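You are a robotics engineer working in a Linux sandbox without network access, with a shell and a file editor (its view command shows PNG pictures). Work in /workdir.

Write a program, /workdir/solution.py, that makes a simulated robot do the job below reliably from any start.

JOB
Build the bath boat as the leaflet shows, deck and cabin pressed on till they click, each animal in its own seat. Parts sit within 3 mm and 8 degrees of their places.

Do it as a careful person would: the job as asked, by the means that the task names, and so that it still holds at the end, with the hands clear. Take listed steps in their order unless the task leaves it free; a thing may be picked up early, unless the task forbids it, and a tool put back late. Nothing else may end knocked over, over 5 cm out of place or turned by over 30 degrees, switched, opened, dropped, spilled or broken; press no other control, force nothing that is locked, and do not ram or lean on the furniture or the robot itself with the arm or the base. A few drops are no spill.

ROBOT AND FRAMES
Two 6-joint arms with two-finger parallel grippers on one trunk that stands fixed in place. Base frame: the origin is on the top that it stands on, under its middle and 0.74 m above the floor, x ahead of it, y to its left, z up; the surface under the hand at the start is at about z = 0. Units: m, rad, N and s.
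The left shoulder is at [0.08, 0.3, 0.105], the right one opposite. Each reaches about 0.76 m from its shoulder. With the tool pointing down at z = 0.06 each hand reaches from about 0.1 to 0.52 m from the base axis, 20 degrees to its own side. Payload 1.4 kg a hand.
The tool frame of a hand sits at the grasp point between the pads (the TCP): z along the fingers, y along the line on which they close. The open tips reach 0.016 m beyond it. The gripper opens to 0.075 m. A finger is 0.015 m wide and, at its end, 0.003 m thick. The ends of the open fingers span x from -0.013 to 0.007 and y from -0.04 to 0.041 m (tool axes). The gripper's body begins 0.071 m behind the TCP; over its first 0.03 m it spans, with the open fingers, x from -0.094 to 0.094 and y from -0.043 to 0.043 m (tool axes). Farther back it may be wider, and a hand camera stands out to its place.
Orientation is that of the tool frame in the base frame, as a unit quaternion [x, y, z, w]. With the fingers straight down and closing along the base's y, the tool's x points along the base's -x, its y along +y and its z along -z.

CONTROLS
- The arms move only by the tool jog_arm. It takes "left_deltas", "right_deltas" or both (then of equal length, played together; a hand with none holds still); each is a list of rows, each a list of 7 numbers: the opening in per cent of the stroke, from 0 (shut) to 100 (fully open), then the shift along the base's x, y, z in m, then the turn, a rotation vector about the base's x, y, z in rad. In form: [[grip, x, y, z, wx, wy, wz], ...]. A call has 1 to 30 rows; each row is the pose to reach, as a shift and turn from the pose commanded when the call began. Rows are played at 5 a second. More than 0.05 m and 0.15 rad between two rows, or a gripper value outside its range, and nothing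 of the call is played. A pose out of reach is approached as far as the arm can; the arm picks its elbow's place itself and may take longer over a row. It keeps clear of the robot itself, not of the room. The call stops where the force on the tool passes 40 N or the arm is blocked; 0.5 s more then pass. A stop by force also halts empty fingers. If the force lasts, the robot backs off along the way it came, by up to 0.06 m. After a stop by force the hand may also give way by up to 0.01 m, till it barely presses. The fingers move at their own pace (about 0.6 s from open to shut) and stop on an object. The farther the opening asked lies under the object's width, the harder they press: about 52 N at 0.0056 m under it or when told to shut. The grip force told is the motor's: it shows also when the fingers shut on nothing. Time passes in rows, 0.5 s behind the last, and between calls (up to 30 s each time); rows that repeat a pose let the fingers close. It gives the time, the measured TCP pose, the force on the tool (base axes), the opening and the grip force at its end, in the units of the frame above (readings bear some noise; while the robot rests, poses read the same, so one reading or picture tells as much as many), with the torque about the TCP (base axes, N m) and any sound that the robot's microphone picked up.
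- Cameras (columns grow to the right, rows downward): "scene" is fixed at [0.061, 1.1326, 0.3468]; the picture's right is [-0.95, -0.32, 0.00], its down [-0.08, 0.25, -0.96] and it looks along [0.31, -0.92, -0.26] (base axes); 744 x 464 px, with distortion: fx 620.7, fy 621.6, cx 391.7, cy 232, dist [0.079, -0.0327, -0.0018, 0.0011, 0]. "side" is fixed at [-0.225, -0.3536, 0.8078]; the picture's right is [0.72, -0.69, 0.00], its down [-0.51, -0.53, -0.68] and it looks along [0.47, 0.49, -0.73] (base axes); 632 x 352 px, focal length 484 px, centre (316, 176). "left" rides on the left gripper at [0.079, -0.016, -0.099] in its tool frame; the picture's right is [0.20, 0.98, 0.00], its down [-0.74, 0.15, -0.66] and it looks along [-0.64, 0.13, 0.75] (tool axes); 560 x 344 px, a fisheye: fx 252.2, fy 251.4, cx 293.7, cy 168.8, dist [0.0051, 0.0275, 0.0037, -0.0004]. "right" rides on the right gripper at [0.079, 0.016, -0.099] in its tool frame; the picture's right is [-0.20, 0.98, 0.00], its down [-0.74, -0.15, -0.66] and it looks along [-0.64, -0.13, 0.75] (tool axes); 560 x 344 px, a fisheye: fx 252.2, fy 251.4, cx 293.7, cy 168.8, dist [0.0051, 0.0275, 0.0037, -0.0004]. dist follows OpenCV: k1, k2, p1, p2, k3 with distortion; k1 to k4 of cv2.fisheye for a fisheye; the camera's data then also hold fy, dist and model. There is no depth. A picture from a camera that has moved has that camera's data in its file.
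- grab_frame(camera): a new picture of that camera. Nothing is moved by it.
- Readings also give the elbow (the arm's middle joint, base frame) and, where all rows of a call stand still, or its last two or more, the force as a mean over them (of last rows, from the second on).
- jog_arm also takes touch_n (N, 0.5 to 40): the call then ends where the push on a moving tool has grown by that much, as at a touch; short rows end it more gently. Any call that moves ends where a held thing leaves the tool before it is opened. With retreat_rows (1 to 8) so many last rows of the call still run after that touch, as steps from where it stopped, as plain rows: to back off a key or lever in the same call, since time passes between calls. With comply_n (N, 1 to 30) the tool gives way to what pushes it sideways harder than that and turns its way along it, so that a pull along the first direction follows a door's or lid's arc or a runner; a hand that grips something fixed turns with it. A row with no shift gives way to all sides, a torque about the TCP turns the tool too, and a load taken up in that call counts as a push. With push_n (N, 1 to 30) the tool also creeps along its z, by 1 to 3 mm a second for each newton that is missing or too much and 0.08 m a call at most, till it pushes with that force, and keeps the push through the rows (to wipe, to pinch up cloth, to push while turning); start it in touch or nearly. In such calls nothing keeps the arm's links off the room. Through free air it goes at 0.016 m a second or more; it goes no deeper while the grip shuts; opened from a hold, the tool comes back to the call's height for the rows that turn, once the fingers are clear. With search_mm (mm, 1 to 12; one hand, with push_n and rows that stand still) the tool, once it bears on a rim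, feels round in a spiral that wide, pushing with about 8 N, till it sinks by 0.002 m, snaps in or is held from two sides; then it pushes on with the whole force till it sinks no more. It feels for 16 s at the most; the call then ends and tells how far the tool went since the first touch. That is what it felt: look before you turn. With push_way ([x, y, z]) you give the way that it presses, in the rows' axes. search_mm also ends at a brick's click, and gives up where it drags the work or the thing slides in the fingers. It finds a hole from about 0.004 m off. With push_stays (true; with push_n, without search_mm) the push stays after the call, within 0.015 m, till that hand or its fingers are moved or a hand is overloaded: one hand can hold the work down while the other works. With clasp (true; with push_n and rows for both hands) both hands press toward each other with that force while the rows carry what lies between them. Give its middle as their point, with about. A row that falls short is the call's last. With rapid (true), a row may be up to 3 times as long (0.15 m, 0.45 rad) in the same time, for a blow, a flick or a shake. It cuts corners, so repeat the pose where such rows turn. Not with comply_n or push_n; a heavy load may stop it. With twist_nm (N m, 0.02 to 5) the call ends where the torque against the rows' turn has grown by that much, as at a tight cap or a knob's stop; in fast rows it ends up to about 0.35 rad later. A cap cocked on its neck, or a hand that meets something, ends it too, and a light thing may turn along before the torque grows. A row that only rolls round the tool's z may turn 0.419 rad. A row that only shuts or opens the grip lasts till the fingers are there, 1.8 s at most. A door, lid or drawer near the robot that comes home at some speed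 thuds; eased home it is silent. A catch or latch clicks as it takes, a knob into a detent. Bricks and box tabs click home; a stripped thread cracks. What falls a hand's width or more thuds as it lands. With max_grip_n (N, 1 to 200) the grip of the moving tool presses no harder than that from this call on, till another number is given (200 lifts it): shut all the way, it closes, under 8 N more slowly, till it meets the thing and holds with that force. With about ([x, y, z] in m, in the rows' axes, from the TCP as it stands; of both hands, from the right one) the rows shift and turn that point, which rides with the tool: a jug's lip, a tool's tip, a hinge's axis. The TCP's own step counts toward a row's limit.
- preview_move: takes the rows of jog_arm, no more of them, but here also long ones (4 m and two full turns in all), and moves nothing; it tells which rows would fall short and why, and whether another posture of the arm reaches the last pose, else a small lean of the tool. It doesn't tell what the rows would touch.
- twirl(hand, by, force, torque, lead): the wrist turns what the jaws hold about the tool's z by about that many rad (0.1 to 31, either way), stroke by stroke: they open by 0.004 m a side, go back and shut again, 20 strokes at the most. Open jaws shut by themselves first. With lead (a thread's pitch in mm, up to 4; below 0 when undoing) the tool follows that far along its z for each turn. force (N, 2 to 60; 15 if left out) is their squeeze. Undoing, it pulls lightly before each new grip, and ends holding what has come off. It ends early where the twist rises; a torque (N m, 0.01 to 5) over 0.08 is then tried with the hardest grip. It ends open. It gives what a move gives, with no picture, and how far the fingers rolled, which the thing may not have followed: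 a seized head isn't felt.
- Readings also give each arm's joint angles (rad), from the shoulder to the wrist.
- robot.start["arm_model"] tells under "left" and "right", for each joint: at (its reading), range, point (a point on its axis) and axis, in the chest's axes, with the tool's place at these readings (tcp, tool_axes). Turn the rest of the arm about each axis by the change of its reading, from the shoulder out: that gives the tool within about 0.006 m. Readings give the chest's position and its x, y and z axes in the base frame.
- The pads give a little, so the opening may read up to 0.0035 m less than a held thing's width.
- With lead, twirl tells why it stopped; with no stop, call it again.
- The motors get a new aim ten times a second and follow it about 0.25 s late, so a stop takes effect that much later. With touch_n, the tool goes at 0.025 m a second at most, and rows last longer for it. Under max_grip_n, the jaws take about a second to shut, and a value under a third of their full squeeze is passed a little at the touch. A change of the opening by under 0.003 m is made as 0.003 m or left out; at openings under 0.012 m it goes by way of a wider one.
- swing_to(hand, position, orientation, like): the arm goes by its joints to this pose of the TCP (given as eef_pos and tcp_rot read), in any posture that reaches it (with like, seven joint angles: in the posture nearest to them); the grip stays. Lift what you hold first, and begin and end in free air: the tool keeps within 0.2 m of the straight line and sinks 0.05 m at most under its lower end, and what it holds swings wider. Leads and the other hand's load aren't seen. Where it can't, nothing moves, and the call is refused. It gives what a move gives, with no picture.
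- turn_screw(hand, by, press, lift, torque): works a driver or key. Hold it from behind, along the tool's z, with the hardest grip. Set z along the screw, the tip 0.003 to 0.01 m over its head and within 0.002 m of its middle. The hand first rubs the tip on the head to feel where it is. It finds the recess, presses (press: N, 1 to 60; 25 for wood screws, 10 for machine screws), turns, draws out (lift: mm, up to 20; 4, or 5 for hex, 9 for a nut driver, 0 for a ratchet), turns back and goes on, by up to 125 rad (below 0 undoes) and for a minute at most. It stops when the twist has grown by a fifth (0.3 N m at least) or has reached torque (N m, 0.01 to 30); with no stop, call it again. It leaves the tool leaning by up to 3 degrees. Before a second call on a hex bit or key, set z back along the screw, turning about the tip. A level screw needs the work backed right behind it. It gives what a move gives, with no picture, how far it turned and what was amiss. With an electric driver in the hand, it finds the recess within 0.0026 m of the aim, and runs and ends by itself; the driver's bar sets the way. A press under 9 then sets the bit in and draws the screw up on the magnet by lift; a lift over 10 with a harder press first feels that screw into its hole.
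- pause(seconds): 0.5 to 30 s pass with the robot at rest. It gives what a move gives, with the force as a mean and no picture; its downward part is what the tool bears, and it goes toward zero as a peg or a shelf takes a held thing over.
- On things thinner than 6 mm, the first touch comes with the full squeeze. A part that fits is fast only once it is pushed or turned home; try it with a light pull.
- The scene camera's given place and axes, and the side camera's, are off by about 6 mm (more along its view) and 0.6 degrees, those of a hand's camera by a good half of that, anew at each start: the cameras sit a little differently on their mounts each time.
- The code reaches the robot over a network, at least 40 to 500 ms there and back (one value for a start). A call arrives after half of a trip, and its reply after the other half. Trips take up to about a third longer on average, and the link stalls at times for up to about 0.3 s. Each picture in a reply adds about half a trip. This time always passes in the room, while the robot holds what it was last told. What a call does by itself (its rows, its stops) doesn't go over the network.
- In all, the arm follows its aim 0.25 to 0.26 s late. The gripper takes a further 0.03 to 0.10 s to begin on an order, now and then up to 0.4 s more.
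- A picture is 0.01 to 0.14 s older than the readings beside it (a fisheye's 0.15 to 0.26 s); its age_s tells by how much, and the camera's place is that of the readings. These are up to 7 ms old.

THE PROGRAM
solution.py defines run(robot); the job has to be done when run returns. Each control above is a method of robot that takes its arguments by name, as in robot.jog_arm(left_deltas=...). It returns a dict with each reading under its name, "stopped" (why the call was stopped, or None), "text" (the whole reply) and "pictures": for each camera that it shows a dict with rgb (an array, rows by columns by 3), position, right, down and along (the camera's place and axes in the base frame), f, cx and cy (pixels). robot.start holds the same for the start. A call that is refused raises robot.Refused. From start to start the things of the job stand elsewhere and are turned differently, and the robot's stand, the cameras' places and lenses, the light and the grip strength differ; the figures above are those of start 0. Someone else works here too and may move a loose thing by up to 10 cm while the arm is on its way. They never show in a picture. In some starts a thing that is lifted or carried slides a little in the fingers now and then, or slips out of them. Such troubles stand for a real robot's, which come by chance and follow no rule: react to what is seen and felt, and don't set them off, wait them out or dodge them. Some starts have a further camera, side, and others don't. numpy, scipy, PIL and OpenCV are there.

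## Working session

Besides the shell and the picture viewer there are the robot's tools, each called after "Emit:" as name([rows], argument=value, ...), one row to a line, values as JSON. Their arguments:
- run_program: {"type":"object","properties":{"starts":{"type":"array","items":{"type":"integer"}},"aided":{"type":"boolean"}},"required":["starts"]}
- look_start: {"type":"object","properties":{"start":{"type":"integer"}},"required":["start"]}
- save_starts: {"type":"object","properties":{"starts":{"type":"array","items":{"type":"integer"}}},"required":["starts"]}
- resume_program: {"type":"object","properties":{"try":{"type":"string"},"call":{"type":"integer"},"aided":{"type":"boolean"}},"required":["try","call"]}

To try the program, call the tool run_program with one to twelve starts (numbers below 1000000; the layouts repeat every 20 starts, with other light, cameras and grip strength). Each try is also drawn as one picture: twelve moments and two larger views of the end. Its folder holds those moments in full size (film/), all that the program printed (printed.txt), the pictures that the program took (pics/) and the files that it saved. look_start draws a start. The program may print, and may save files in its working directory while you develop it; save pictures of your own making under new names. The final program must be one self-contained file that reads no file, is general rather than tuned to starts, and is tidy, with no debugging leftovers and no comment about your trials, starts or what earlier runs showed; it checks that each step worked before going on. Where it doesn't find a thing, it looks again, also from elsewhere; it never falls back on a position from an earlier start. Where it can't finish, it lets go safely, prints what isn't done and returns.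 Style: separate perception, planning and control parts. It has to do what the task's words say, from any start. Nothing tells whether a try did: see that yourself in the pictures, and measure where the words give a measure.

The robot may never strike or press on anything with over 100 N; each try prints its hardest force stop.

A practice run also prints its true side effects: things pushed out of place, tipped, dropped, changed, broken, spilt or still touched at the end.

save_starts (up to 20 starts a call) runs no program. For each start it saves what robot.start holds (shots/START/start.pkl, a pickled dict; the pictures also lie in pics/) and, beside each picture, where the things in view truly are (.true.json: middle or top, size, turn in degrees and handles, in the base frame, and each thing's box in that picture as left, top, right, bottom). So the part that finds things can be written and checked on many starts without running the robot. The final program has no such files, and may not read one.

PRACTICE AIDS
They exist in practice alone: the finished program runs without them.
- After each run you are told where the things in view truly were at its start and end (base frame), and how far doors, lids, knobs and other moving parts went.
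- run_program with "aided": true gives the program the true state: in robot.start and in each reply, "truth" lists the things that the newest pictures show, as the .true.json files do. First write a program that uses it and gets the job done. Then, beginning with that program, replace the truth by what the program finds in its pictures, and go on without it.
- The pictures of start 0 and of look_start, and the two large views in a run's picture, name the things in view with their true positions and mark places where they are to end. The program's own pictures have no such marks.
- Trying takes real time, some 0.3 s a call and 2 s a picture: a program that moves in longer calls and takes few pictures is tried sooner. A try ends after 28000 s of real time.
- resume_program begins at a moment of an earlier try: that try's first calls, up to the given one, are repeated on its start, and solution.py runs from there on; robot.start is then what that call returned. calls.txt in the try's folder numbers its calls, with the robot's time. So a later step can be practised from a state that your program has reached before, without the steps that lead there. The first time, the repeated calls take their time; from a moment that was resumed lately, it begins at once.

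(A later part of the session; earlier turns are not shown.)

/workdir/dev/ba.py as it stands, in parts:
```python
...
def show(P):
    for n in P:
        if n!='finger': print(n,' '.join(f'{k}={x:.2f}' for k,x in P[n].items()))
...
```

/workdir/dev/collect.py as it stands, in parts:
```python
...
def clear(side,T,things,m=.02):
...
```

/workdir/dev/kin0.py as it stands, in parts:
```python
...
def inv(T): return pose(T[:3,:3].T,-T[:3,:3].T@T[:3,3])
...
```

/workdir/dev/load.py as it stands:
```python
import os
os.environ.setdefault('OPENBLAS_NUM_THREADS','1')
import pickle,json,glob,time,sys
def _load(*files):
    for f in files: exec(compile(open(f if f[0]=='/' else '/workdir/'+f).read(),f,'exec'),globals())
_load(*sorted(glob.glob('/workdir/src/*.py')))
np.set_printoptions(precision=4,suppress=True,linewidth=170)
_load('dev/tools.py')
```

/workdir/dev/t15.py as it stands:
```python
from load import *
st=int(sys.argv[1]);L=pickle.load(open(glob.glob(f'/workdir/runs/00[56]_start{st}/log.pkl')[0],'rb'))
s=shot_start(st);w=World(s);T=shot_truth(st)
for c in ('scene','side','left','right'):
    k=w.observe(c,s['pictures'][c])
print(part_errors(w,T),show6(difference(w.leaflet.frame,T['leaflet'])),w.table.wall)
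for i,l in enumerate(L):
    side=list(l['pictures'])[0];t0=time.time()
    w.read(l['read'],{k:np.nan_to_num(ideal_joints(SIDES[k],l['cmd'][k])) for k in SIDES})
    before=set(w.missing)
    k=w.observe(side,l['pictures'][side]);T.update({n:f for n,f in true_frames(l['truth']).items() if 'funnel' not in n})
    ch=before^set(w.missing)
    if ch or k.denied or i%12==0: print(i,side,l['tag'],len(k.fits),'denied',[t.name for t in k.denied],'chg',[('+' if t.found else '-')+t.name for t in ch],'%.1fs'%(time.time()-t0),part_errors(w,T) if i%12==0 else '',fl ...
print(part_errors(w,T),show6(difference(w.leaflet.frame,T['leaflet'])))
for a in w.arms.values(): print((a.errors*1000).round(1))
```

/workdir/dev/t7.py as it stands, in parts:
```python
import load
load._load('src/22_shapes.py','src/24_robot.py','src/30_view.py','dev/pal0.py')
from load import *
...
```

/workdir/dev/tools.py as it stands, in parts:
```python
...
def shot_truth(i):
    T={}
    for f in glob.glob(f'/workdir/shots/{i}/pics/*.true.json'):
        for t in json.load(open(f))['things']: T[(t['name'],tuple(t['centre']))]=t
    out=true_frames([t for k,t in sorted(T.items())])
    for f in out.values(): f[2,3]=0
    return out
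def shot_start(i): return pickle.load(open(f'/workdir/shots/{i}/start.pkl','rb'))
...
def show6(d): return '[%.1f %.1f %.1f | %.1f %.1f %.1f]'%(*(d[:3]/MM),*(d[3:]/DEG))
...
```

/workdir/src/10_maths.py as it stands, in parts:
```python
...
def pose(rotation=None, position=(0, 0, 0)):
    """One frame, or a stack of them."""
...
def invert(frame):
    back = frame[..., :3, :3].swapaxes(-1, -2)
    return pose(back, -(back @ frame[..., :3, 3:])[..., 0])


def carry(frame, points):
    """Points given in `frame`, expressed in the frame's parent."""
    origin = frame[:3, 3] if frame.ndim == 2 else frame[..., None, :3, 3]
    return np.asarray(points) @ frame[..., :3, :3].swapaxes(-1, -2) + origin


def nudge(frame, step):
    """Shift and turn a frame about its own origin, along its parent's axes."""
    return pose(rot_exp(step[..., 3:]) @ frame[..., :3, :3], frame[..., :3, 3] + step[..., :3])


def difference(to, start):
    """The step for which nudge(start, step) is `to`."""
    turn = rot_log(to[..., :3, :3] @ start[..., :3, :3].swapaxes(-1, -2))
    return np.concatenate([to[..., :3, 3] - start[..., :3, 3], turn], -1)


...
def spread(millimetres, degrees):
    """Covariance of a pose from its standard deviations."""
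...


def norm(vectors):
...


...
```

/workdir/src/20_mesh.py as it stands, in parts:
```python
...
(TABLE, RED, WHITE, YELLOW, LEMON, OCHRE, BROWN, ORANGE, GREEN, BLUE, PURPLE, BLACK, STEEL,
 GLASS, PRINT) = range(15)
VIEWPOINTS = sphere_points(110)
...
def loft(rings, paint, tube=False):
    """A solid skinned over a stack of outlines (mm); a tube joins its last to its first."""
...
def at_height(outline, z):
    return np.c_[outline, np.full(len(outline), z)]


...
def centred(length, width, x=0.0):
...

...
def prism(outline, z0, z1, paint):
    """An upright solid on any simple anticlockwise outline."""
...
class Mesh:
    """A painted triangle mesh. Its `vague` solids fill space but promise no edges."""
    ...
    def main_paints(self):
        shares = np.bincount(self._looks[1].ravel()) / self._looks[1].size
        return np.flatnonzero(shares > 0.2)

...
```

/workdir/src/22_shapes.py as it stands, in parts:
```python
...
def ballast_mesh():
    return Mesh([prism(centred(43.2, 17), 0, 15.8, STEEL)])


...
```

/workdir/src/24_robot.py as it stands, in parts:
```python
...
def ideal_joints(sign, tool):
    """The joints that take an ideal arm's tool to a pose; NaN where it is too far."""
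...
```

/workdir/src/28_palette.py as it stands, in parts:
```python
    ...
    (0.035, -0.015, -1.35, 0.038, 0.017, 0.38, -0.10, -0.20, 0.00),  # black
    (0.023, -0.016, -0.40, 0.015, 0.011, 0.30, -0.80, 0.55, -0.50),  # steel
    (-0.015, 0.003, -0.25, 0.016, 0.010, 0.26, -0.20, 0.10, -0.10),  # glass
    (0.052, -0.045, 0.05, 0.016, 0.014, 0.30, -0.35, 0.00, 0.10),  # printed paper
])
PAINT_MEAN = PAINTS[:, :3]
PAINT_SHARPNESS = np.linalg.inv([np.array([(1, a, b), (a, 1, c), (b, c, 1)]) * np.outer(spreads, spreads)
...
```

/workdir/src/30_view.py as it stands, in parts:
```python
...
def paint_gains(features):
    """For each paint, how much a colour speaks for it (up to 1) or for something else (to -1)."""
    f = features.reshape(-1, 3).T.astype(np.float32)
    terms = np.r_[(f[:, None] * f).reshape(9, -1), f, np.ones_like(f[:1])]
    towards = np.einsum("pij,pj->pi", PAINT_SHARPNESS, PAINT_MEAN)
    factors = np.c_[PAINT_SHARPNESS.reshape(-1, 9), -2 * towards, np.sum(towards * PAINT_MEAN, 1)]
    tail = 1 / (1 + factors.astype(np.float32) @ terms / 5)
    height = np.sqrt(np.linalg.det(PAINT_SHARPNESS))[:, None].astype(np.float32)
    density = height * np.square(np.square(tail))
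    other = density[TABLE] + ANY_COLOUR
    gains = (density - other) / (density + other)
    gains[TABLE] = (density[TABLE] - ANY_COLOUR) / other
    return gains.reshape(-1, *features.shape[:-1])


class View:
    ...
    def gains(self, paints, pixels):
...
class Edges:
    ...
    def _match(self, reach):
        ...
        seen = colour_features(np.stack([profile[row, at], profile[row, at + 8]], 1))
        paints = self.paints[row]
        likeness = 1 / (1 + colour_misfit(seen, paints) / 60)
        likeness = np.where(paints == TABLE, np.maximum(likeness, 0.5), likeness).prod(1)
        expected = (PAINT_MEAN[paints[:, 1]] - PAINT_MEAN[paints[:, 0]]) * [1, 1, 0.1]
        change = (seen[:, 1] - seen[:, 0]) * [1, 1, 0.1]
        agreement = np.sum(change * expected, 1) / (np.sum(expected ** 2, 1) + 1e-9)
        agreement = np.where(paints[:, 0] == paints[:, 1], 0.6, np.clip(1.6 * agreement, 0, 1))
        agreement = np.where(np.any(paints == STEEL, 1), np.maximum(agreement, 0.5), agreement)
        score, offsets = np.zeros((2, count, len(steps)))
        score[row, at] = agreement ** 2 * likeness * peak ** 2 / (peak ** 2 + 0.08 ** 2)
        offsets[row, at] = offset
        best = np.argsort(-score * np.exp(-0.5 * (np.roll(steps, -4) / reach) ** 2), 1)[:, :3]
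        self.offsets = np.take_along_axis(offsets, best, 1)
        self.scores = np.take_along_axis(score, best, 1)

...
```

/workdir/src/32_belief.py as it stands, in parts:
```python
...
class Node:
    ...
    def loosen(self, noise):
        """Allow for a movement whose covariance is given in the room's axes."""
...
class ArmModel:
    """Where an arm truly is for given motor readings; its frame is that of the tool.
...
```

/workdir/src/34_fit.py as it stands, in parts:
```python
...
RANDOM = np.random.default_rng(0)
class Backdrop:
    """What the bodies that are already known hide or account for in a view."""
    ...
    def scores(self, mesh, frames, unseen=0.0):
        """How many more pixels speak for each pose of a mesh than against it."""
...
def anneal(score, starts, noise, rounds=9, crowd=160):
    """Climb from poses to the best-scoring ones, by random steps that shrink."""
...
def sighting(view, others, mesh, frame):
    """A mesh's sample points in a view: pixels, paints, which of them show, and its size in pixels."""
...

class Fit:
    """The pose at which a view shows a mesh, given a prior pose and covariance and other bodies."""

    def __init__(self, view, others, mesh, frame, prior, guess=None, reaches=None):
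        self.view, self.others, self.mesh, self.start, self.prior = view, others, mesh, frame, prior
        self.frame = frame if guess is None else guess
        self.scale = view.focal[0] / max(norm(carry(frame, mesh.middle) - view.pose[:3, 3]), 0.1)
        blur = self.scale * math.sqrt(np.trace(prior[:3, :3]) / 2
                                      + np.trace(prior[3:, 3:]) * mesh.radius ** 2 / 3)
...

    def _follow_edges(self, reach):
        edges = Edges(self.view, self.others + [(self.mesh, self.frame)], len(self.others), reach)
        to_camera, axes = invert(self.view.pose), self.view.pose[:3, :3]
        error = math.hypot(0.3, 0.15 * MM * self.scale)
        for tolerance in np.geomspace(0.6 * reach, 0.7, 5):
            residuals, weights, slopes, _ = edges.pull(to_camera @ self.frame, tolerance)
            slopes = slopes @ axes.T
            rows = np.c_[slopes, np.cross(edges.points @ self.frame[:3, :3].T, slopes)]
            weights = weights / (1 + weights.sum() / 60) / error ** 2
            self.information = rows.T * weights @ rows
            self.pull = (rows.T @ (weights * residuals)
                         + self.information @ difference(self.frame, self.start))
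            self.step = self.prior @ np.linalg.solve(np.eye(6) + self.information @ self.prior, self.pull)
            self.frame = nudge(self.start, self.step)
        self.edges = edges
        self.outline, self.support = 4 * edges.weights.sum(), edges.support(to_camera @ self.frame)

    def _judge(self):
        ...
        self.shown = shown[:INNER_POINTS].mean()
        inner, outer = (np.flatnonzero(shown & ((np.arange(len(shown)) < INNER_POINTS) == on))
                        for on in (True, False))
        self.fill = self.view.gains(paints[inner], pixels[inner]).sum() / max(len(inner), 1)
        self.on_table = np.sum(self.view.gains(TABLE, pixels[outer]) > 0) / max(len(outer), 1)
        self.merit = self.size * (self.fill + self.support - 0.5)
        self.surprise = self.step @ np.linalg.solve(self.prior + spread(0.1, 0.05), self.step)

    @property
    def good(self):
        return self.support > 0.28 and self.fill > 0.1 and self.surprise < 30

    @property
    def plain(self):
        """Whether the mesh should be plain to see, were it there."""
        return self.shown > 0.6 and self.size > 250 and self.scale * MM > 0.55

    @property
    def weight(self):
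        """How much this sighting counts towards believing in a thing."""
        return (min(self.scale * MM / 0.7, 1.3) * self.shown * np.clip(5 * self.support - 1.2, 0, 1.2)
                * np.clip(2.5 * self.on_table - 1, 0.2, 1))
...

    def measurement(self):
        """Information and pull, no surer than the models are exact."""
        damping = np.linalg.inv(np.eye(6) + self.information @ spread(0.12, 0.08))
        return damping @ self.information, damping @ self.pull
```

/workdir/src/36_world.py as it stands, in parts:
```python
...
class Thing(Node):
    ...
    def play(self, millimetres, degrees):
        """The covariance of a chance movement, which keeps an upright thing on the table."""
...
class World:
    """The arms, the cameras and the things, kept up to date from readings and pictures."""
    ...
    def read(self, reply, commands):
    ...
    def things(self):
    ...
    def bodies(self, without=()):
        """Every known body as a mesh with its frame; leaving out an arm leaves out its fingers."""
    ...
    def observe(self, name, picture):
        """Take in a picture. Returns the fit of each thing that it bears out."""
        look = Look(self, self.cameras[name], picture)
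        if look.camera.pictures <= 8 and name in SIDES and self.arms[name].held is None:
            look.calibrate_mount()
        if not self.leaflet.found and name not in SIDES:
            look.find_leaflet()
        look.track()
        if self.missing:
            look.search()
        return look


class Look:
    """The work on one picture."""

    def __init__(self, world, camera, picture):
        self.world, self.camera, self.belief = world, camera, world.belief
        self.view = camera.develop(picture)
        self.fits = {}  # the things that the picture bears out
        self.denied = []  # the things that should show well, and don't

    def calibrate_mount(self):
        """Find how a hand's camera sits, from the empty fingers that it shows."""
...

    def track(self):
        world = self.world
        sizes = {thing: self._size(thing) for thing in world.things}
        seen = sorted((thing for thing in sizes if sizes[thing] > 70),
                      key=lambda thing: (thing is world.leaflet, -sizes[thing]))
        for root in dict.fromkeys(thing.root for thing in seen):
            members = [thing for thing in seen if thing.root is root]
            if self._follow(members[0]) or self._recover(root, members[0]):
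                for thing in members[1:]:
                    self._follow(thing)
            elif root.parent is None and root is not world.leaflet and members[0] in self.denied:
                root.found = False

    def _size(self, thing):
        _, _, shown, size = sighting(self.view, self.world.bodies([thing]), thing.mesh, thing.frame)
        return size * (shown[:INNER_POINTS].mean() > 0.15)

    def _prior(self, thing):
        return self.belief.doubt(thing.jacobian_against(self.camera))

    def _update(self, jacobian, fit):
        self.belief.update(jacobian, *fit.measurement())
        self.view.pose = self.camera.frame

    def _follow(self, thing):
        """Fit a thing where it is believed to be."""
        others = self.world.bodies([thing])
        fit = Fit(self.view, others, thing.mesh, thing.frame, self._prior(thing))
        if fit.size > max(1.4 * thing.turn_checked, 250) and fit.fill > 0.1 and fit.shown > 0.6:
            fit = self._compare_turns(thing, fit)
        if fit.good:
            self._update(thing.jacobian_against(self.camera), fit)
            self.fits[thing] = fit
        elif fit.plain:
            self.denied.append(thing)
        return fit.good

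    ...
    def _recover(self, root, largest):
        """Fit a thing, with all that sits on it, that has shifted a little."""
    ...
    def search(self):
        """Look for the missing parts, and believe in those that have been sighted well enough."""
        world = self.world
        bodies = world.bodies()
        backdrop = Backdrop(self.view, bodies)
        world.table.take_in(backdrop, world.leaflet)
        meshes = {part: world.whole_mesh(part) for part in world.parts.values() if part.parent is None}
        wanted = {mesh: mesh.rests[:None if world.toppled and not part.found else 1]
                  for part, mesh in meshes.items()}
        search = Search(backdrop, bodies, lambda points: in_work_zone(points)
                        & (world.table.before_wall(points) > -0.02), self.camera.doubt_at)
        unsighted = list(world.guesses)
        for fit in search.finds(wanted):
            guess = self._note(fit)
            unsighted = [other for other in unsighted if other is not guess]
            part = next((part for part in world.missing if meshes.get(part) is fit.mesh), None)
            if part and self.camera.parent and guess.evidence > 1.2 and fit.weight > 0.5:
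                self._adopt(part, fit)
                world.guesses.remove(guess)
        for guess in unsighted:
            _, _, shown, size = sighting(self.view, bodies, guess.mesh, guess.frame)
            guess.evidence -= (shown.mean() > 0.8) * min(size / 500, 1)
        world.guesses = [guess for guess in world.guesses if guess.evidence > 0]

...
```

View /workdir/dev/v/a.png

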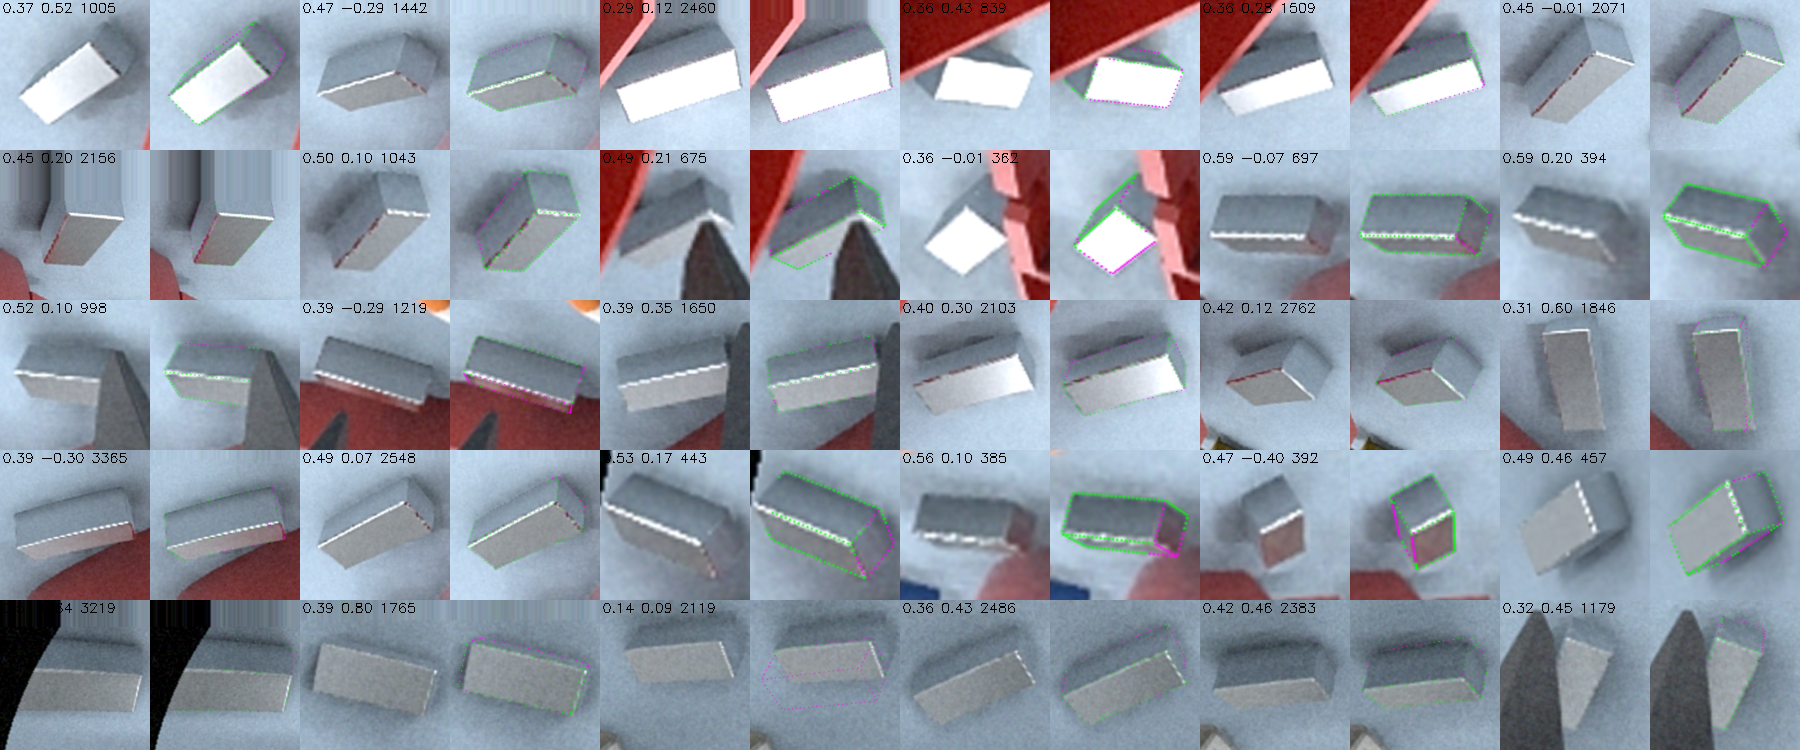

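```bash
cd /workdir && python3 - <<'EOF'
import re
def sub(f,a,b):
    s=open(f).read();assert a in s,(f,a);open(f,'w').write(s.replace(a,b))
sub('src/20_mesh.py'," GLASS, PRINT) = range(15)"," GLASS, PRINT, MIRROR) = range(16)")
sub('src/22_shapes.py',"    return Mesh([prism(centred(43.2, 17), 0, 15.8, STEEL)])","""    outline = centred(43.2, 17)
    return Mesh([loft([at_height(outline, 0), at_height(outline, 15.8)], np.array([[MIRROR, MIRROR, STEEL]]).T)])""")
sub('src/28_palette.py',"(0.023, -0.016, -0.40, 0.015, 0.011, 0.30, -0.80, 0.55, -0.50),  # steel","(0.036, -0.026, -0.08, 0.012, 0.008, 0.38, -0.50, 0.00, 0.00),  # steel")
sub('src/28_palette.py',"# printed paper\n","# printed paper\n    (0.020, -0.005, -0.55, 0.100, 0.050, 0.40, 0.00, 0.00, 0.00),  # steel that mirrors the ground\n")
sub('src/30_view.py',"        return gains\n\n    def gains","        gains[MIRROR] = np.clip(-0.1 - features[..., 2], -0.2, 0.3)\n        return gains\n\n    def gains")
sub('src/30_view.py',"        agreement = np.where(np.any(paints == STEEL, 1), np.maximum(agreement, 0.5), agreement)\n","        agreement = np.where(np.any(paints == MIRROR, 1), 0.7, agreement)\n")
sub('src/34_fit.py','''    def measurement(self):
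        """Information and pull, no surer than the models are exact."""
        damping = np.linalg.inv(np.eye(6) + self.information @ spread(0.12, 0.08))''','''    def measurement(self):
        """Information and pull, no surer than the models are exact."""
        floor = spread(25, 4) if self.mesh is LEAFLET.mesh else spread(0.12, 0.08)
        damping = np.linalg.inv(np.eye(6) + self.information @ floor)''')
sub('src/20_mesh.py',"return np.flatnonzero(shares > 0.2)","return [paint for paint in np.flatnonzero(shares > 0.15) if paint != MIRROR]")
sub('src/36_world.py',"guess.evidence > 1.2 and","guess.evidence > needed and")
sub('src/36_world.py',"            if part and self.camera.parent","            needed = 2.2 if STEEL in fit.mesh.main_paints else 1.2\n            if part and self.camera.parent")
EOF
cd dev; python3 t16.py ballast;  (python3 t15.py 8 > t15b.out 2>&1 &); python3 t15.py 13 2>&1 | cut -c1-330 | grep -v "denied \['leaflet'\] chg \[\]" | awk 'NR<3 || /chg \[.[+-]/ || /^hull/'| cut -c1-300; grep -v "denied \['leaflet'\] chg \[\]" t15b.out | cut -c1-330
```

```text
34 [[   0.4338   -0.0226  390.4638   -0.7473]
 [   0.5462    0.4457  721.2993   -0.1724]
 [   0.5847    0.5249 1470.1006    0.1387]
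 [   0.6082    0.625  2236.0753    0.5719]
 [   0.6299    0.7817 2920.183     1.1647]]
hull(5,2;-1) ballast:-- whee(10,3;-1) deck(10,0;-1) hood:-- cabin:-- roof:-- funn(2,0;0) funn(0,-1;0) mast(3,-1;-167) lifebuoy:-- lion(-3,-2;-1) giraffe:-- fox:-- [16.8 -10.2 -0.0 | 0.0 0.0 -0.2] [ 0.9897 -0.1434  0.     -0.8164]
0 left hull 6 denied [] chg ['+roof'] 1.2s hull(3,1;-1) ballast:-- whee(6,1;-0) deck(6,-1;-1) hood:-- cabin:-- roof(7,2;-1) funn(2,-0;0) funn(1,-1;0) mast(2,-1;-1) lifebuoy:-- lion(-2,-2;-0) giraffe:-- fox:--
4 left hull 10 denied [] chg ['+giraffe', '+ballast', '+fox'] 1.4s 
5 left hull 8 denied [] chg ['+cabin'] 1.4s 
6 left hull 6 denied [] chg ['+lifebuoy'] 0.8s 
18 left hull 9 denied [] chg ['+hood'] 1.2s 
27 left deck 1 denied ['deck'] chg ['-deck'] 1.1s 
28 left deck 6 denied [] chg ['+deck'] 1.1s 
44 left deck 4 denied ['roof'] chg ['-roof'] 1.0s 
47 left paddle 4 denied [] chg ['+roof'] 0.6s 
67 left buoy 11 denied ['ballast'] chg ['-ballast'] 1.2s 
69 left buoy 7 denied [] chg ['+ballast'] 0.5s 
132 left giraffe 12 denied ['ballast'] chg ['-ballast'] 0.8s hull(2,-1;-1) ballast:-- whee(5,-1;-0) deck(5,-2;-1) hood(-2,-1;0) cabi(1,-2;-1) roof(6,-1;-1) funn(1,-2;0) funn(0,-2;0) mast(2,-2;-1) life(4,-0;0) lion(-2,-3;0) gira(1,1;-1) fox(2,-1;-1)
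135 left giraffe 11 denied [] chg ['+ballast'] 1.6s 
hull(3,-2;-0) ball(5,-4;-9) whee(5,-2;-0) deck(5,-3;-1) hood(-2,-2;0) cabi(1,-3;-1) roof(6,-2;-0) funn(2,-3;0) funn(1,-3;0) mast(2,-3;-1) life(4,-1;0) lion(-1,-4;0) gira(1,-1;24) fox(2,-2;-1) [4.3 -7.6 -0.5 | -0.0 0.0 -0.6]
hull(-8,-2;-3) ballast:-- whee(2,2;-2) deck(6,-3;-3) hood:-- cabin:-- roof:-- aft funnel:-- fore funnel:-- mast:-- lifebuoy:-- lion:-- giraffe:-- fox:-- [7.9 -12.3 -0.0 | 0.0 -0.0 1.7] [ 0.6647 -0.7471  0.     -0.5756]
0 left cabin 7 denied [] chg ['+aft funnel', '+giraffe', '+fore funnel', '+lion', '+cabin'] 1.4s hull(-13,-0;-4) ballast:-- whee(17,-15;-3) deck(8,-4;-4) hood:-- cabi(-3,1;-4) roof:-- funn(11,-8;0) funn(-18,-13;0) mast:-- lifebuoy:-- lion(-13,2;-4) gira(-4,-9;49) fox:--
1 left cabin 9 denied [] chg ['+fox', '+hood'] 1.6s 
4 left cabin 6 denied [] chg ['+lifebuoy', '+ballast'] 1.1s 
5 left deck 2 denied [] chg ['+roof'] 0.7s 
11 left deck 1 denied ['deck'] chg ['-deck'] 0.9s 
12 left deck 2 denied [] chg [] 0.5s hull(-6,2;-2) ball(-3,-15;-3) whee(-3,5;-1) deck:-- hood(2,-11;-2) cabi(-1,-5;-2) roof(-4,-2;-1) funn(-6,7;0) funn(-7,-14;0) mast:-- life(-1,-13;0) lion(-5,-5;-2) gira(0,-11;-2) fox(-4,-12;-2)
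16 left deck 6 denied [] chg ['+deck'] 0.6s 
17 left deck 9 denied [] chg ['+mast'] 1.1s 
18 left deck 3 denied ['deck'] chg ['-deck'] 0.7s 
21 left deck 2 denied [] chg ['+deck'] 0.4s 
24 left deck 2 denied [] chg [] 0.1s hull(-6,0;-1) ball(-1,-15;-2) whee(-3,3;-0) deck(-2,1;-1) hood(3,-11;-1) cabi(0,-7;-2) roof(-4,-3;-1) funn(-6,5;0) funn(-14,-6;0) mast(-6,1;-2) life(0,-13;0) lion(-12,3;3) gira(-9,-1;0) fox(-19,-17;-17)
36 left deck 3 denied [] chg [] 0.2s hull(-6,-1;-1) ball(-1,-16;-2) whee(-3,2;-1) deck(-2,-0;-1) hood(-8,1;-1) cabi(1,-8;-2) roof(-3,-6;-1) funn(-4,3;0) funn(-13,-5;0) mast(-5,1;-21) life(1,-14;0) lion(-11,3;1) gira(-8,-1;3) fox(-17,-14;-14)
46 right lion 9 denied ['giraffe'] chg ['-giraffe'] 1.2s 
48 right lion 9 denied [] chg [] 1.2s hull(3,-12;-2) ball(-4,-14;-3) whee(12,-10;-1) deck(0,-1;-2) hood(3,-8;-2) cabi(0,-6;-2) roof(-2,-8;-2) funn(8,-8;0) funn(-8,-11;0) mast(6,-8;3) life(-2,-12;0) lion(-5,-5;-2) giraffe:-- fox(-4,-10;-2)
49 right lion 10 denied [] chg ['+giraffe'] 1.2s 
60 right fox 12 denied [] chg [] 0.3s hull(2,-13;-2) ball(-5,-13;-2) whee(10,-11;-1) deck(-2,-0;-1) hood(2,-9;-2) cabi(-0,-6;-2) roof(-4,-7;-1) funn(6,-8;0) funn(-8,-11;0) mast(5,-11;2) life(-2,-11;0) lion(-5,-5;-2) gira(-0,-9;-1) fox(-5,-9;-1)
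69 right giraffe 9 denied ['giraffe'] chg ['-giraffe'] 1.1s 
72 right giraffe 8 denied [] chg [] 1.2s hull(1,-15;-2) ball(-5,-13;-2) whee(9,-10;-1) deck(-2,-1;-1) hood(1,-10;-2) cabi(-1,-6;-2) roof(9,-22;-7) funn(5,-8;0) funn(-7,-11;0) mast(4,-12;-1) life(-3,-12;0) lion(-5,-6;-2) giraffe:-- fox(-4,-10;-1)
84 right hood 8 denied [] chg [] 1.2s hull(1,-15;-2) ball(-5,-13;-2) whee(8,-11;-1) deck(-3,-0;-1) hood(0,-10;-2) cabi(-1,-6;-2) roof(8,-22;-6) funn(5,-9;0) funn(-7,-11;0) mast(3,-12;0) life(-3,-11;0) lion(-5,-6;-2) giraffe:-- fox(-4,-10;-1)
```

```bash
cd /workdir/dev && cat > t17.py <<'EOF'
from load import *
import load
st=int(sys.argv[1]);L=pickle.load(open(glob.glob(f'/workdir/runs/00[56]_start{st}/log.pkl')[0],'rb'))
V={o['li']:o for o in pickle.load(open('views2.pkl','rb')) if o['st']==st}
s=shot_start(st);w=World(s);T=shot_truth(st)
log=[]
def wrapf(n):
    f=getattr(Look,n)
    def g(self,t,*a):
        c=self.camera.frame;r=f(self,t,*a);d=difference(self.camera.frame,c);F=self.fits.get(a[0] if n=='_recover' else t)
        if n!='_follow' or norm(d[:3])>.002 or not r: log.append('%s:%s%s'%(n[1],t.name[:4],'(%.1f %.1f s%.2f x%.0f sh%.2f)'%(norm(d[:3])/MM,norm(d[3:])/DEG,F.support,F.surprise,F.shown) if F else '!'))
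        return r
    setattr(Look,n,g)
for n in ('_follow','_recover','_adopt'): wrapf(n)
for c in ('scene','side','left','right'):
    k=w.observe(c,s['pictures'][c]);print(c,' '.join(log));log.clear()
for i,l in enumerate(L[:int(sys.argv[2])]):
    side=list(l['pictures'])[0]
    w.read(l['read'],{k:np.nan_to_num(ideal_joints(SIDES[k],l['cmd'][k])) for k in SIDES})
    c0=w.cameras[side].frame
    k=w.observe(side,l['pictures'][side]);C=V[i]['v'].pose
    print(i,show6(difference(c0,C)),show6(difference(k.view.pose,C)),'%.2f'%V[i]['sup'],len(k.fits),' '.join(log));log.clear()
EOF
python3 t17.py 8 36 | cut -c1-300
```

```text
scene a:leaf(0.3 0.0 s0.43 x6 sh0.93)
side 
left f:leaf(2.5 0.9 s0.45 x1 sh0.31) a:hull(3.4 0.1 s0.43 x0 sh0.70) a:deck(1.3 0.3 s0.50 x3 sh0.79) a:whee(0.2 0.1 s0.52 x0 sh0.97)
right f:leaf! r:leaf!
0 [-2.1 0.2 1.5 | -0.9 -0.1 -2.4] [-1.8 -0.4 0.1 | -0.1 -0.3 -3.7] 0.55 7 f:deck(9.6 2.4 s0.38 x12 sh0.50) f:whee! r:whee(4.2 0.3 s0.56 x19 sh1.00) a:cabi(4.4 0.5 s0.44 x8 sh0.96) a:gira(0.3 0.2 s0.68 x1 sh0.78) a:lion(0.2 0.0 s0.56 x0 sh1.00) a:aft (0.1 0.0 s0.71 x0 sh1.00) a:fore(0.1 0.0 s0.72 x0 
1 [-3.7 -0.5 -0.9 | 0.2 -1.2 -3.6] [-0.7 -1.4 -0.1 | -0.1 -0.5 -3.2] 0.55 9 f:cabi(2.0 0.1 s0.43 x3 sh0.83) a:hood(0.0 0.0 s0.63 x0 sh0.51) a:fox(0.1 0.0 s0.54 x0 sh1.00)
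2 [-1.3 -1.6 0.5 | 0.4 -0.7 -3.2] [1.0 -0.7 -0.1 | -0.1 -0.2 -2.5] 0.53 9 
3 [-0.0 -2.1 -1.4 | -0.3 -0.9 -2.2] [1.1 -2.3 -0.2 | -0.1 -0.4 -2.3] 0.53 5 
4 [-1.8 -1.4 1.6 | -0.1 0.4 -2.1] [-1.0 -2.3 0.5 | -0.3 -0.1 -2.4] 0.50 6 f:cabi! r:cabi(1.8 0.4 s0.45 x11 sh0.96) a:life(0.1 0.0 s0.62 x0 sh1.00) a:ball(0.5 0.1 s0.58 x1 sh1.00)
5 [-6.3 0.0 -0.2 | 0.9 1.5 -1.8] [-5.4 1.6 0.8 | 0.2 0.8 -1.7] 0.51 2 f:whee! r:whee! a:roof(0.8 0.3 s0.48 x9 sh0.40)
6 [-6.6 -1.4 2.9 | -0.2 1.2 -1.5] [-5.7 -1.6 1.2 | -0.4 0.5 -1.4] 0.48 1 f:deck! r:deck(1.8 0.7 s0.48 x29 sh0.97) f:whee! r:whee!
7 [-7.2 -0.5 1.4 | -0.4 0.1 -1.8] [-6.6 -0.4 0.7 | -0.3 0.1 -1.5] 0.52 2 f:whee! r:whee(0.4 0.2 s0.53 x18 sh1.00)
8 [-5.0 -1.1 1.0 | -0.3 -0.0 -1.7] [-5.6 -0.2 0.3 | -0.1 0.1 -1.3] 0.49 3 f:aft ! r:aft (0.2 0.1 s0.63 x15 sh1.00)
9 [-5.7 4.0 0.2 | 0.2 0.4 -1.5] [-5.4 3.2 0.3 | -0.1 0.1 -1.2] 0.53 2 
10 [-2.4 4.0 1.0 | 0.5 -0.1 -1.5] [-4.0 3.6 0.1 | 0.1 0.1 -1.1] 0.56 3 
11 [-1.8 3.0 0.8 | 0.9 0.8 -0.5] [-2.7 2.7 2.0 | 0.6 0.4 -0.8] 0.53 1 f:deck! r:deck!
12 [-0.5 3.7 -0.0 | 0.9 -0.2 -0.8] [-0.7 3.2 -0.0 | 0.8 -0.1 -0.9] 0.52 2 
13 [-1.2 3.0 0.6 | 1.0 -0.7 -0.3] [-3.1 2.6 0.7 | 0.2 -0.1 -0.3] 0.43 3 
14 [-1.1 1.9 1.4 | 0.6 -0.0 -1.0] [-0.6 1.6 1.3 | 0.2 0.2 -0.9] 0.55 3 
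15 [0.4 1.3 -0.4 | 0.4 -0.8 -0.8] [0.3 2.4 -0.5 | -0.1 -0.1 -0.9] 0.53 3 
16 [-0.5 0.3 0.8 | 0.1 -0.3 -1.0] [-1.4 1.5 0.2 | -0.1 0.1 -1.0] 0.57 6 a:deck(0.4 0.1 s0.48 x3 sh0.36)
17 [-1.0 2.0 -0.8 | -0.0 -0.2 -1.1] [-1.5 3.1 0.2 | -0.2 -0.2 -0.9] 0.56 9 f:gira! r:gira(0.0 0.0 s0.45 x7 sh0.98) f:fox! r:fox(0.1 0.0 s0.40 x11 sh0.94) f:roof! r:roof! f:lion! r:lion(0.0 0.0 s0.77 x5 sh0.40) f:fore! r:fore(0.1 0.0 s0.75 x5 sh1.00) a:mast(0.1 0.0 s0.68 x0 sh1.00)
18 [-1.4 2.9 -0.7 | 0.2 -0.5 -0.8] [-1.6 3.7 -0.7 | -0.1 -0.1 -0.6] 0.52 3 f:deck! r:deck!
19 [-1.7 3.3 -0.5 | 0.1 -0.1 -0.7] [-2.3 3.5 -0.3 | -0.0 -0.0 -0.6] 0.49 3 
20 [-2.0 3.2 0.5 | 0.1 0.5 -0.7] [-2.7 3.1 0.7 | 0.1 0.1 -0.6] 0.50 3 
21 [-4.7 3.8 0.1 | -0.2 0.4 -0.8] [-4.3 3.5 0.3 | -0.2 0.1 -0.7] 0.53 2 a:deck(0.3 0.1 s0.52 x1 sh0.88)
22 [-3.4 2.3 0.7 | 0.1 1.1 -0.3] [-4.6 2.5 0.7 | -0.1 0.1 -0.5] 0.50 2 
23 [-4.3 1.7 0.6 | -0.0 0.5 -0.4] [-4.2 1.5 0.4 | -0.1 0.3 -0.3] 0.48 1 
24 [-4.9 2.1 1.1 | -0.3 0.3 -0.5] [-3.5 0.9 0.4 | -0.1 0.2 -0.8] 0.47 2 
25 [-5.2 2.3 0.2 | -0.5 -0.1 -1.0] [-4.1 1.7 0.4 | -0.3 -0.1 -0.8] 0.48 2 
26 [-4.5 0.2 -1.1 | -0.2 -0.2 -1.0] [-3.4 0.7 0.1 | -0.1 -0.1 -0.8] 0.44 2 
27 [-5.1 -0.8 0.2 | -0.4 0.0 -0.9] [-3.8 -0.1 0.3 | -0.2 -0.0 -0.9] 0.45 2 f:deck(2.1 0.3 s0.50 x21 sh0.65)
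28 [0.0 1.1 -0.1 | 0.3 -0.8 -0.8] [0.2 0.6 0.4 | 0.0 0.0 -0.9] 0.51 10 f:hood! r:hood(0.1 0.0 s0.46 x6 sh0.91)
29 [-0.4 0.3 -0.9 | 0.1 -0.2 -1.0] [1.1 1.5 0.1 | -0.0 0.0 -1.0] 0.51 11 
30 [1.7 -0.7 0.4 | 0.0 -0.0 -1.2] [1.0 0.2 0.2 | 0.0 0.1 -1.0] 0.52 6 
31 [0.5 2.5 0.9 | 0.3 0.1 -0.7] [0.1 2.0 0.4 | 0.0 0.1 -0.9] 0.47 5 
32 [0.2 -11.2 2.1 | -6.3 0.2 -1.3] [-0.7 -11.4 2.6 | -6.3 0.3 -1.4] 0.17 5 
33 [1.9 -2.0 -0.2 | -2.2 -0.6 -3.1] [1.7 -1.0 -0.5 | -2.0 -1.0 -3.2] 0.23 4 
34 [-1.8 1.0 0.0 | -0.1 0.2 -1.0] [-1.5 1.5 0.2 | -0.1 0.1 -0.8] 0.49 2 
35 [-2.4 1.4 -0.9 | 0.1 -0.2 -1.0] [-0.9 1.2 -0.2 | 0.2 -0.1 -0.9] 0.51 3 
```

```bash
cd /workdir && cat > dev/ed.py <<'EOF'
def sub(f,a,b):
    f='/workdir/src/'+f;s=open(f).read();assert s.count(a)>=1,(f,a);open(f,'w').write(s.replace(a,b))
def between(f,a,b,new):
    f='/workdir/src/'+f;s=open(f).read();i=s.index(a);j=s.index(b,i) if b else len(s);open(f,'w').write(s[:i]+new+s[j:])
EOF
cd dev && python3 - <<'EOF'
from ed import *
between('34_fit.py','class Fit:','    def _follow_edges','''def blur(view, mesh, frame, prior):
    """A view's scale (px/m) at a mesh, and by how many pixels the mesh's outline may be off."""
    scale = view.focal[0] / max(norm(carry(frame, mesh.middle) - view.pose[:3, 3]), 0.1)
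    return scale, scale * math.sqrt(np.trace(prior[:3, :3]) / 2 + np.trace(prior[3:, 3:]) * mesh.radius ** 2 / 3)


def align(view, others, bodies, prior):
    """The common move, within the prior of the first, that lays bodies on their colours in a view."""
    backdrop, start = Backdrop(view, others), bodies[0][1]
    sharpness, noise = np.linalg.inv(prior + spread(0.2, 0.1)), root(prior)
    sizes = [sighting(view, [], *body)[3] + 100 for body in bodies]

    def score(frames):
        steps, moves = difference(frames, start), frames @ invert(start)
        return (sum(backdrop.scores(mesh, moves @ frame) / size for (mesh, frame), size in zip(bodies, sizes))
                - 0.01 * np.sum(steps @ sharpness * steps, 1))

    starts = nudge(start, 1.4 * RANDOM.standard_normal((500, 6)) @ noise)
    return anneal(score, starts, 0.6 * noise)[0] @ invert(start)


class Fit:
    """The pose at which a view shows a mesh, given a prior pose and covariance and other bodies."""

    def __init__(self, view, others, mesh, frame, prior, guess=None, reaches=None):
        self.view, self.others, self.mesh, self.start, self.prior = view, others, mesh, frame, prior
        self.frame = frame if guess is None else guess
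        self.scale, off = blur(view, mesh, frame, prior)
        if guess is None and off > 3:
            self.frame = align(view, others, [(mesh, frame)], prior) @ frame
        for reach in reaches or ((5, 3, 2) if off > 1.5 else (3.5, 2)):
            self._follow_edges(reach)
        self._judge()

''')
sub('34_fit.py','''        damping = np.linalg.inv(np.eye(6) + self.information @ floor)
        return damping @ self.information, damping @ self.pull''','''        trust = np.clip((self.support - 0.2) / 0.25, 0.2, 1) ** 2 / max(self.surprise / 10, 1)
        damping = trust * np.linalg.inv(np.eye(6) + self.information @ floor)
        return damping @ self.information, damping @ self.pull''')
between('36_world.py','    def track(self):','    def _size(','''    def track(self):
        """Fit every known thing in view; give up those that are plainly no longer there."""
        world = self.world
        sizes = {thing: self._size(thing) for thing in world.things}
        seen = sorted((thing for thing in sizes if sizes[thing] > 70),
                      key=lambda thing: (thing is world.leaflet, -sizes[thing]))
        self._align([thing for thing in seen if thing.root.loose and thing is not world.leaflet][:6])
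        for root in dict.fromkeys(thing.root for thing in seen):
            members = [thing for thing in seen if thing.root is root]
            if self._follow(members[0]) or self._recover(root, members[0]):
                for thing in members[1:]:
                    self._follow(thing)
            elif root.loose and root is not world.leaflet and members[0] in self.denied:
                root.found = False

    def _align(self, things):
        """If the camera's own pose is in doubt, first find roughly where all things show."""
        if len(things) > 1:
            first, prior = things[0], self._prior(things[0])
            if blur(self.view, first.mesh, first.frame, prior)[1] > 2:
                move = align(self.view, self.world.bodies(things),
                             [(thing.mesh, thing.frame) for thing in things], prior)
                self.rough = {thing: invert(self.view.pose) @ move @ thing.frame for thing in things}

''')
sub('36_world.py','''        fit = Fit(self.view, others, thing.mesh, thing.frame, self._prior(thing))
''','''        guess = self.view.pose @ self.rough[thing] if thing in self.rough else None
        fit = Fit(self.view, others, thing.mesh, thing.frame, self._prior(thing), guess)
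        if guess is not None and not fit.good:
            fit = Fit(self.view, others, thing.mesh, thing.frame, fit.prior)
''')
sub('36_world.py','''        self.denied = []  # the things that should show well, and don't
''','''        self.denied = []  # the things that should show well, and don't
        self.rough = {}  # where things roughly show, in the camera's frame
''')
sub('36_world.py','''    @property
    def upright(self):''','''    @property
    def loose(self):
        return self.found and self.parent is None

    @property
    def upright(self):''')
sub('36_world.py','''        look = Look(self, self.cameras[name], picture)
''','''        look = Look(self, self.cameras[name], picture)
        self._forget_a_little(look.camera)
''')
sub('36_world.py','''        return look

''','''        return look

    def _forget_a_little(self, camera):
        """Keep the belief open to correction, most of all while it rests on few pictures."""
        share = 0.015 + 0.15 / camera.pictures
        if camera.parent is not None:
            span = camera.parent.span
            self.belief.cov[span, span] += np.diag(share * ArmModel.DOUBT) ** 2
        for part in self.parts.values():
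            if part.loose:
                part.loosen(part.play(0.15 + 3 * share, 0.1 + 3 * share))

''')
EOF
python3 t17.py 8 96 | cut -c1-250 | awk 'NR<12 || /!/ || NR%8==0'
```

```text
scene a:leaf(0.2 0.0 s0.43 x6 sh0.93)
side 
left a:hull(3.2 0.3 s0.43 x0 sh0.70) a:deck(1.3 0.3 s0.50 x3 sh0.79) a:whee(0.3 0.1 s0.52 x0 sh0.97)
right f:leaf! r:leaf!
0 [-2.6 1.7 1.2 | -1.1 -0.2 -2.9] [-3.3 -3.5 0.3 | 0.0 0.1 0.0] 0.55 8 f:deck(6.5 3.2 s0.46 x3 sh0.47) a:cabi(1.9 0.2 s0.46 x2 sh0.96) a:hood(0.0 0.0 s0.55 x0 sh0.31) a:gira(0.3 0.1 s0.68 x0 sh0.75) a:lion(0.1 0.1 s0.55 x0 sh1.00) a:aft (0.1 0.0 s0.7
1 [-4.1 -4.0 -0.4 | 0.0 -0.1 0.1] [-3.6 -4.5 0.2 | -0.0 -0.1 0.1] 0.55 8 a:fox(0.1 0.0 s0.54 x1 sh0.99)
2 [-3.9 -4.3 0.7 | -0.0 -0.1 0.1] [-2.6 -4.8 0.4 | -0.0 0.0 0.1] 0.53 8 
3 [-2.7 -5.3 0.4 | 0.1 -0.1 0.1] [-2.6 -4.6 0.2 | -0.0 -0.1 0.1] 0.53 5 
4 [-1.5 -3.8 0.4 | 0.2 0.4 0.2] [-3.0 -3.3 0.3 | -0.3 -0.0 -0.1] 0.50 7 a:life(0.1 0.0 s0.62 x0 sh1.00) a:ball(0.3 0.1 s0.57 x1 sh1.00)
5 [-2.1 -4.9 1.7 | -0.0 -0.2 -0.1] [-1.7 -5.2 0.8 | -0.2 0.0 -0.1] 0.51 3 a:roof(0.3 0.1 s0.49 x1 sh0.42)
6 [-1.4 -6.3 0.9 | -0.2 -0.3 -0.4] [-2.2 -6.4 0.8 | -0.2 0.0 -0.4] 0.48 2 
9 [-1.3 -5.1 -0.1 | -0.2 0.4 -0.4] [-1.7 -4.5 0.7 | -0.2 0.1 -0.4] 0.53 2 f:roof! r:roof(0.2 0.1 s0.59 x4 sh1.00)
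11 [-1.5 -5.1 0.9 | 0.2 0.1 -0.2] [-1.4 -4.7 0.3 | -0.0 -0.0 -0.2] 0.53 2 
19 [-0.6 -3.3 0.5 | -0.0 -0.0 -0.2] [-0.9 -2.9 0.1 | 0.0 -0.1 -0.2] 0.49 4 
27 [-1.9 -3.9 0.6 | -0.2 -0.1 -0.3] [-1.6 -3.7 0.7 | -0.1 -0.1 -0.3] 0.45 2 
28 [0.2 -3.8 1.2 | 0.2 -0.2 -0.2] [-0.7 -3.3 0.6 | 0.1 -0.0 -0.1] 0.51 10 f:hood! r:hood!
35 [-1.1 -3.5 0.2 | 0.2 -0.1 -0.2] [-1.2 -3.7 0.1 | 0.1 -0.1 -0.1] 0.51 3 
41 [-10.5 6.6 3.3 | 1.3 0.9 -2.8] [-6.0 -2.7 0.5 | -0.0 -0.0 -0.4] 0.51 4 f:cabi(11.8 2.6 s0.51 x3 sh1.00) f:gira! r:gira!
43 [-5.7 -4.2 0.9 | -0.0 -0.0 -0.4] [-6.1 -3.6 0.3 | -0.0 0.0 -0.4] 0.49 4 
51 [-5.6 -4.9 -0.6 | 0.3 0.1 -0.4] [-6.3 -5.0 0.1 | 0.0 0.0 -0.4] 0.55 6 
58 [-5.1 -5.6 -0.3 | 0.2 0.1 -0.3] [-5.8 -5.0 -0.0 | 0.1 0.1 -0.3] 0.52 11 f:deck! r:deck!
59 [-4.8 -6.1 0.8 | -0.4 -0.1 -0.4] [-6.4 -4.7 0.1 | 0.0 0.0 -0.4] 0.50 11 f:fox! r:fox(0.6 0.0 s0.49 x2 sh1.00) f:roof! r:roof!
60 [-7.2 -6.1 0.3 | -0.2 0.2 -0.5] [-7.2 -5.3 -0.2 | 0.1 0.1 -0.5] 0.48 12 f:roof! r:roof!
67 [7.1 -14.5 0.7 | 1.0 1.8 2.5] [7.6 -14.2 1.0 | 0.9 1.7 2.6] 0.20 11 
69 [7.2 -13.7 -8.8 | 2.0 -1.1 2.7] [6.8 -13.7 -9.4 | 1.9 -1.0 2.8] 0.26 10 f:gira! r:gira!
71 [-5.2 -5.8 -0.1 | -0.1 0.1 -0.3] [-5.8 -5.5 -0.3 | 0.1 0.2 -0.3] 0.49 7 f:fox! r:fox(0.5 0.1 s0.55 x4 sh0.67)
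75 [-5.4 -5.7 -0.3 | 0.2 0.0 -0.4] [-6.0 -6.0 -0.9 | 0.2 0.1 -0.4] 0.41 6 
83 [-4.1 -5.5 0.2 | 0.2 0.3 -0.0] [-4.3 -4.9 0.7 | 0.0 0.3 -0.1] 0.52 6 
84 [0.6 -17.8 -0.6 | 0.8 -0.3 3.8] [0.1 -16.8 -0.6 | 0.8 -0.2 3.8] 0.21 8 f:hood! r:hood(0.6 0.1 s0.58 x3 sh0.94)
86 [8.4 -19.1 -6.1 | 0.3 -0.9 4.5] [8.1 -19.0 -6.8 | 0.1 -1.1 4.4] 0.23 9 f:hood! r:hood(1.2 0.2 s0.57 x12 sh0.99) f:leaf! r:leaf!
91 [16.2 -16.0 -6.3 | 1.3 -0.2 3.6] [15.4 -16.8 -7.7 | 1.4 -0.1 3.9] 0.22 5 f:mast! r:mast(0.6 0.2 s0.68 x3 sh1.00) f:aft ! r:aft (0.0 0.0 s0.69 x0 sh1.00)
93 [9.7 -7.3 -27.9 | -7.7 0.4 -0.7] [9.5 -5.5 -26.8 | -7.6 0.6 -0.6] 0.11 6 f:hull! r:hull(0.6 0.2 s0.42 x3 sh0.92)
94 [12.3 -26.2 -33.6 | -7.5 -4.8 1.1] [12.5 -26.6 -32.6 | -7.5 -4.7 1.3] 0.18 4 f:mast! r:mast! f:leaf! r:leaf!
95 [10.1 2.0 -17.0 | -5.0 2.4 -1.9] [9.3 1.8 -16.6 | -5.1 2.5 -2.0] 0.18 8 f:hull! r:hull(0.6 0.1 s0.41 x7 sh0.92)
```

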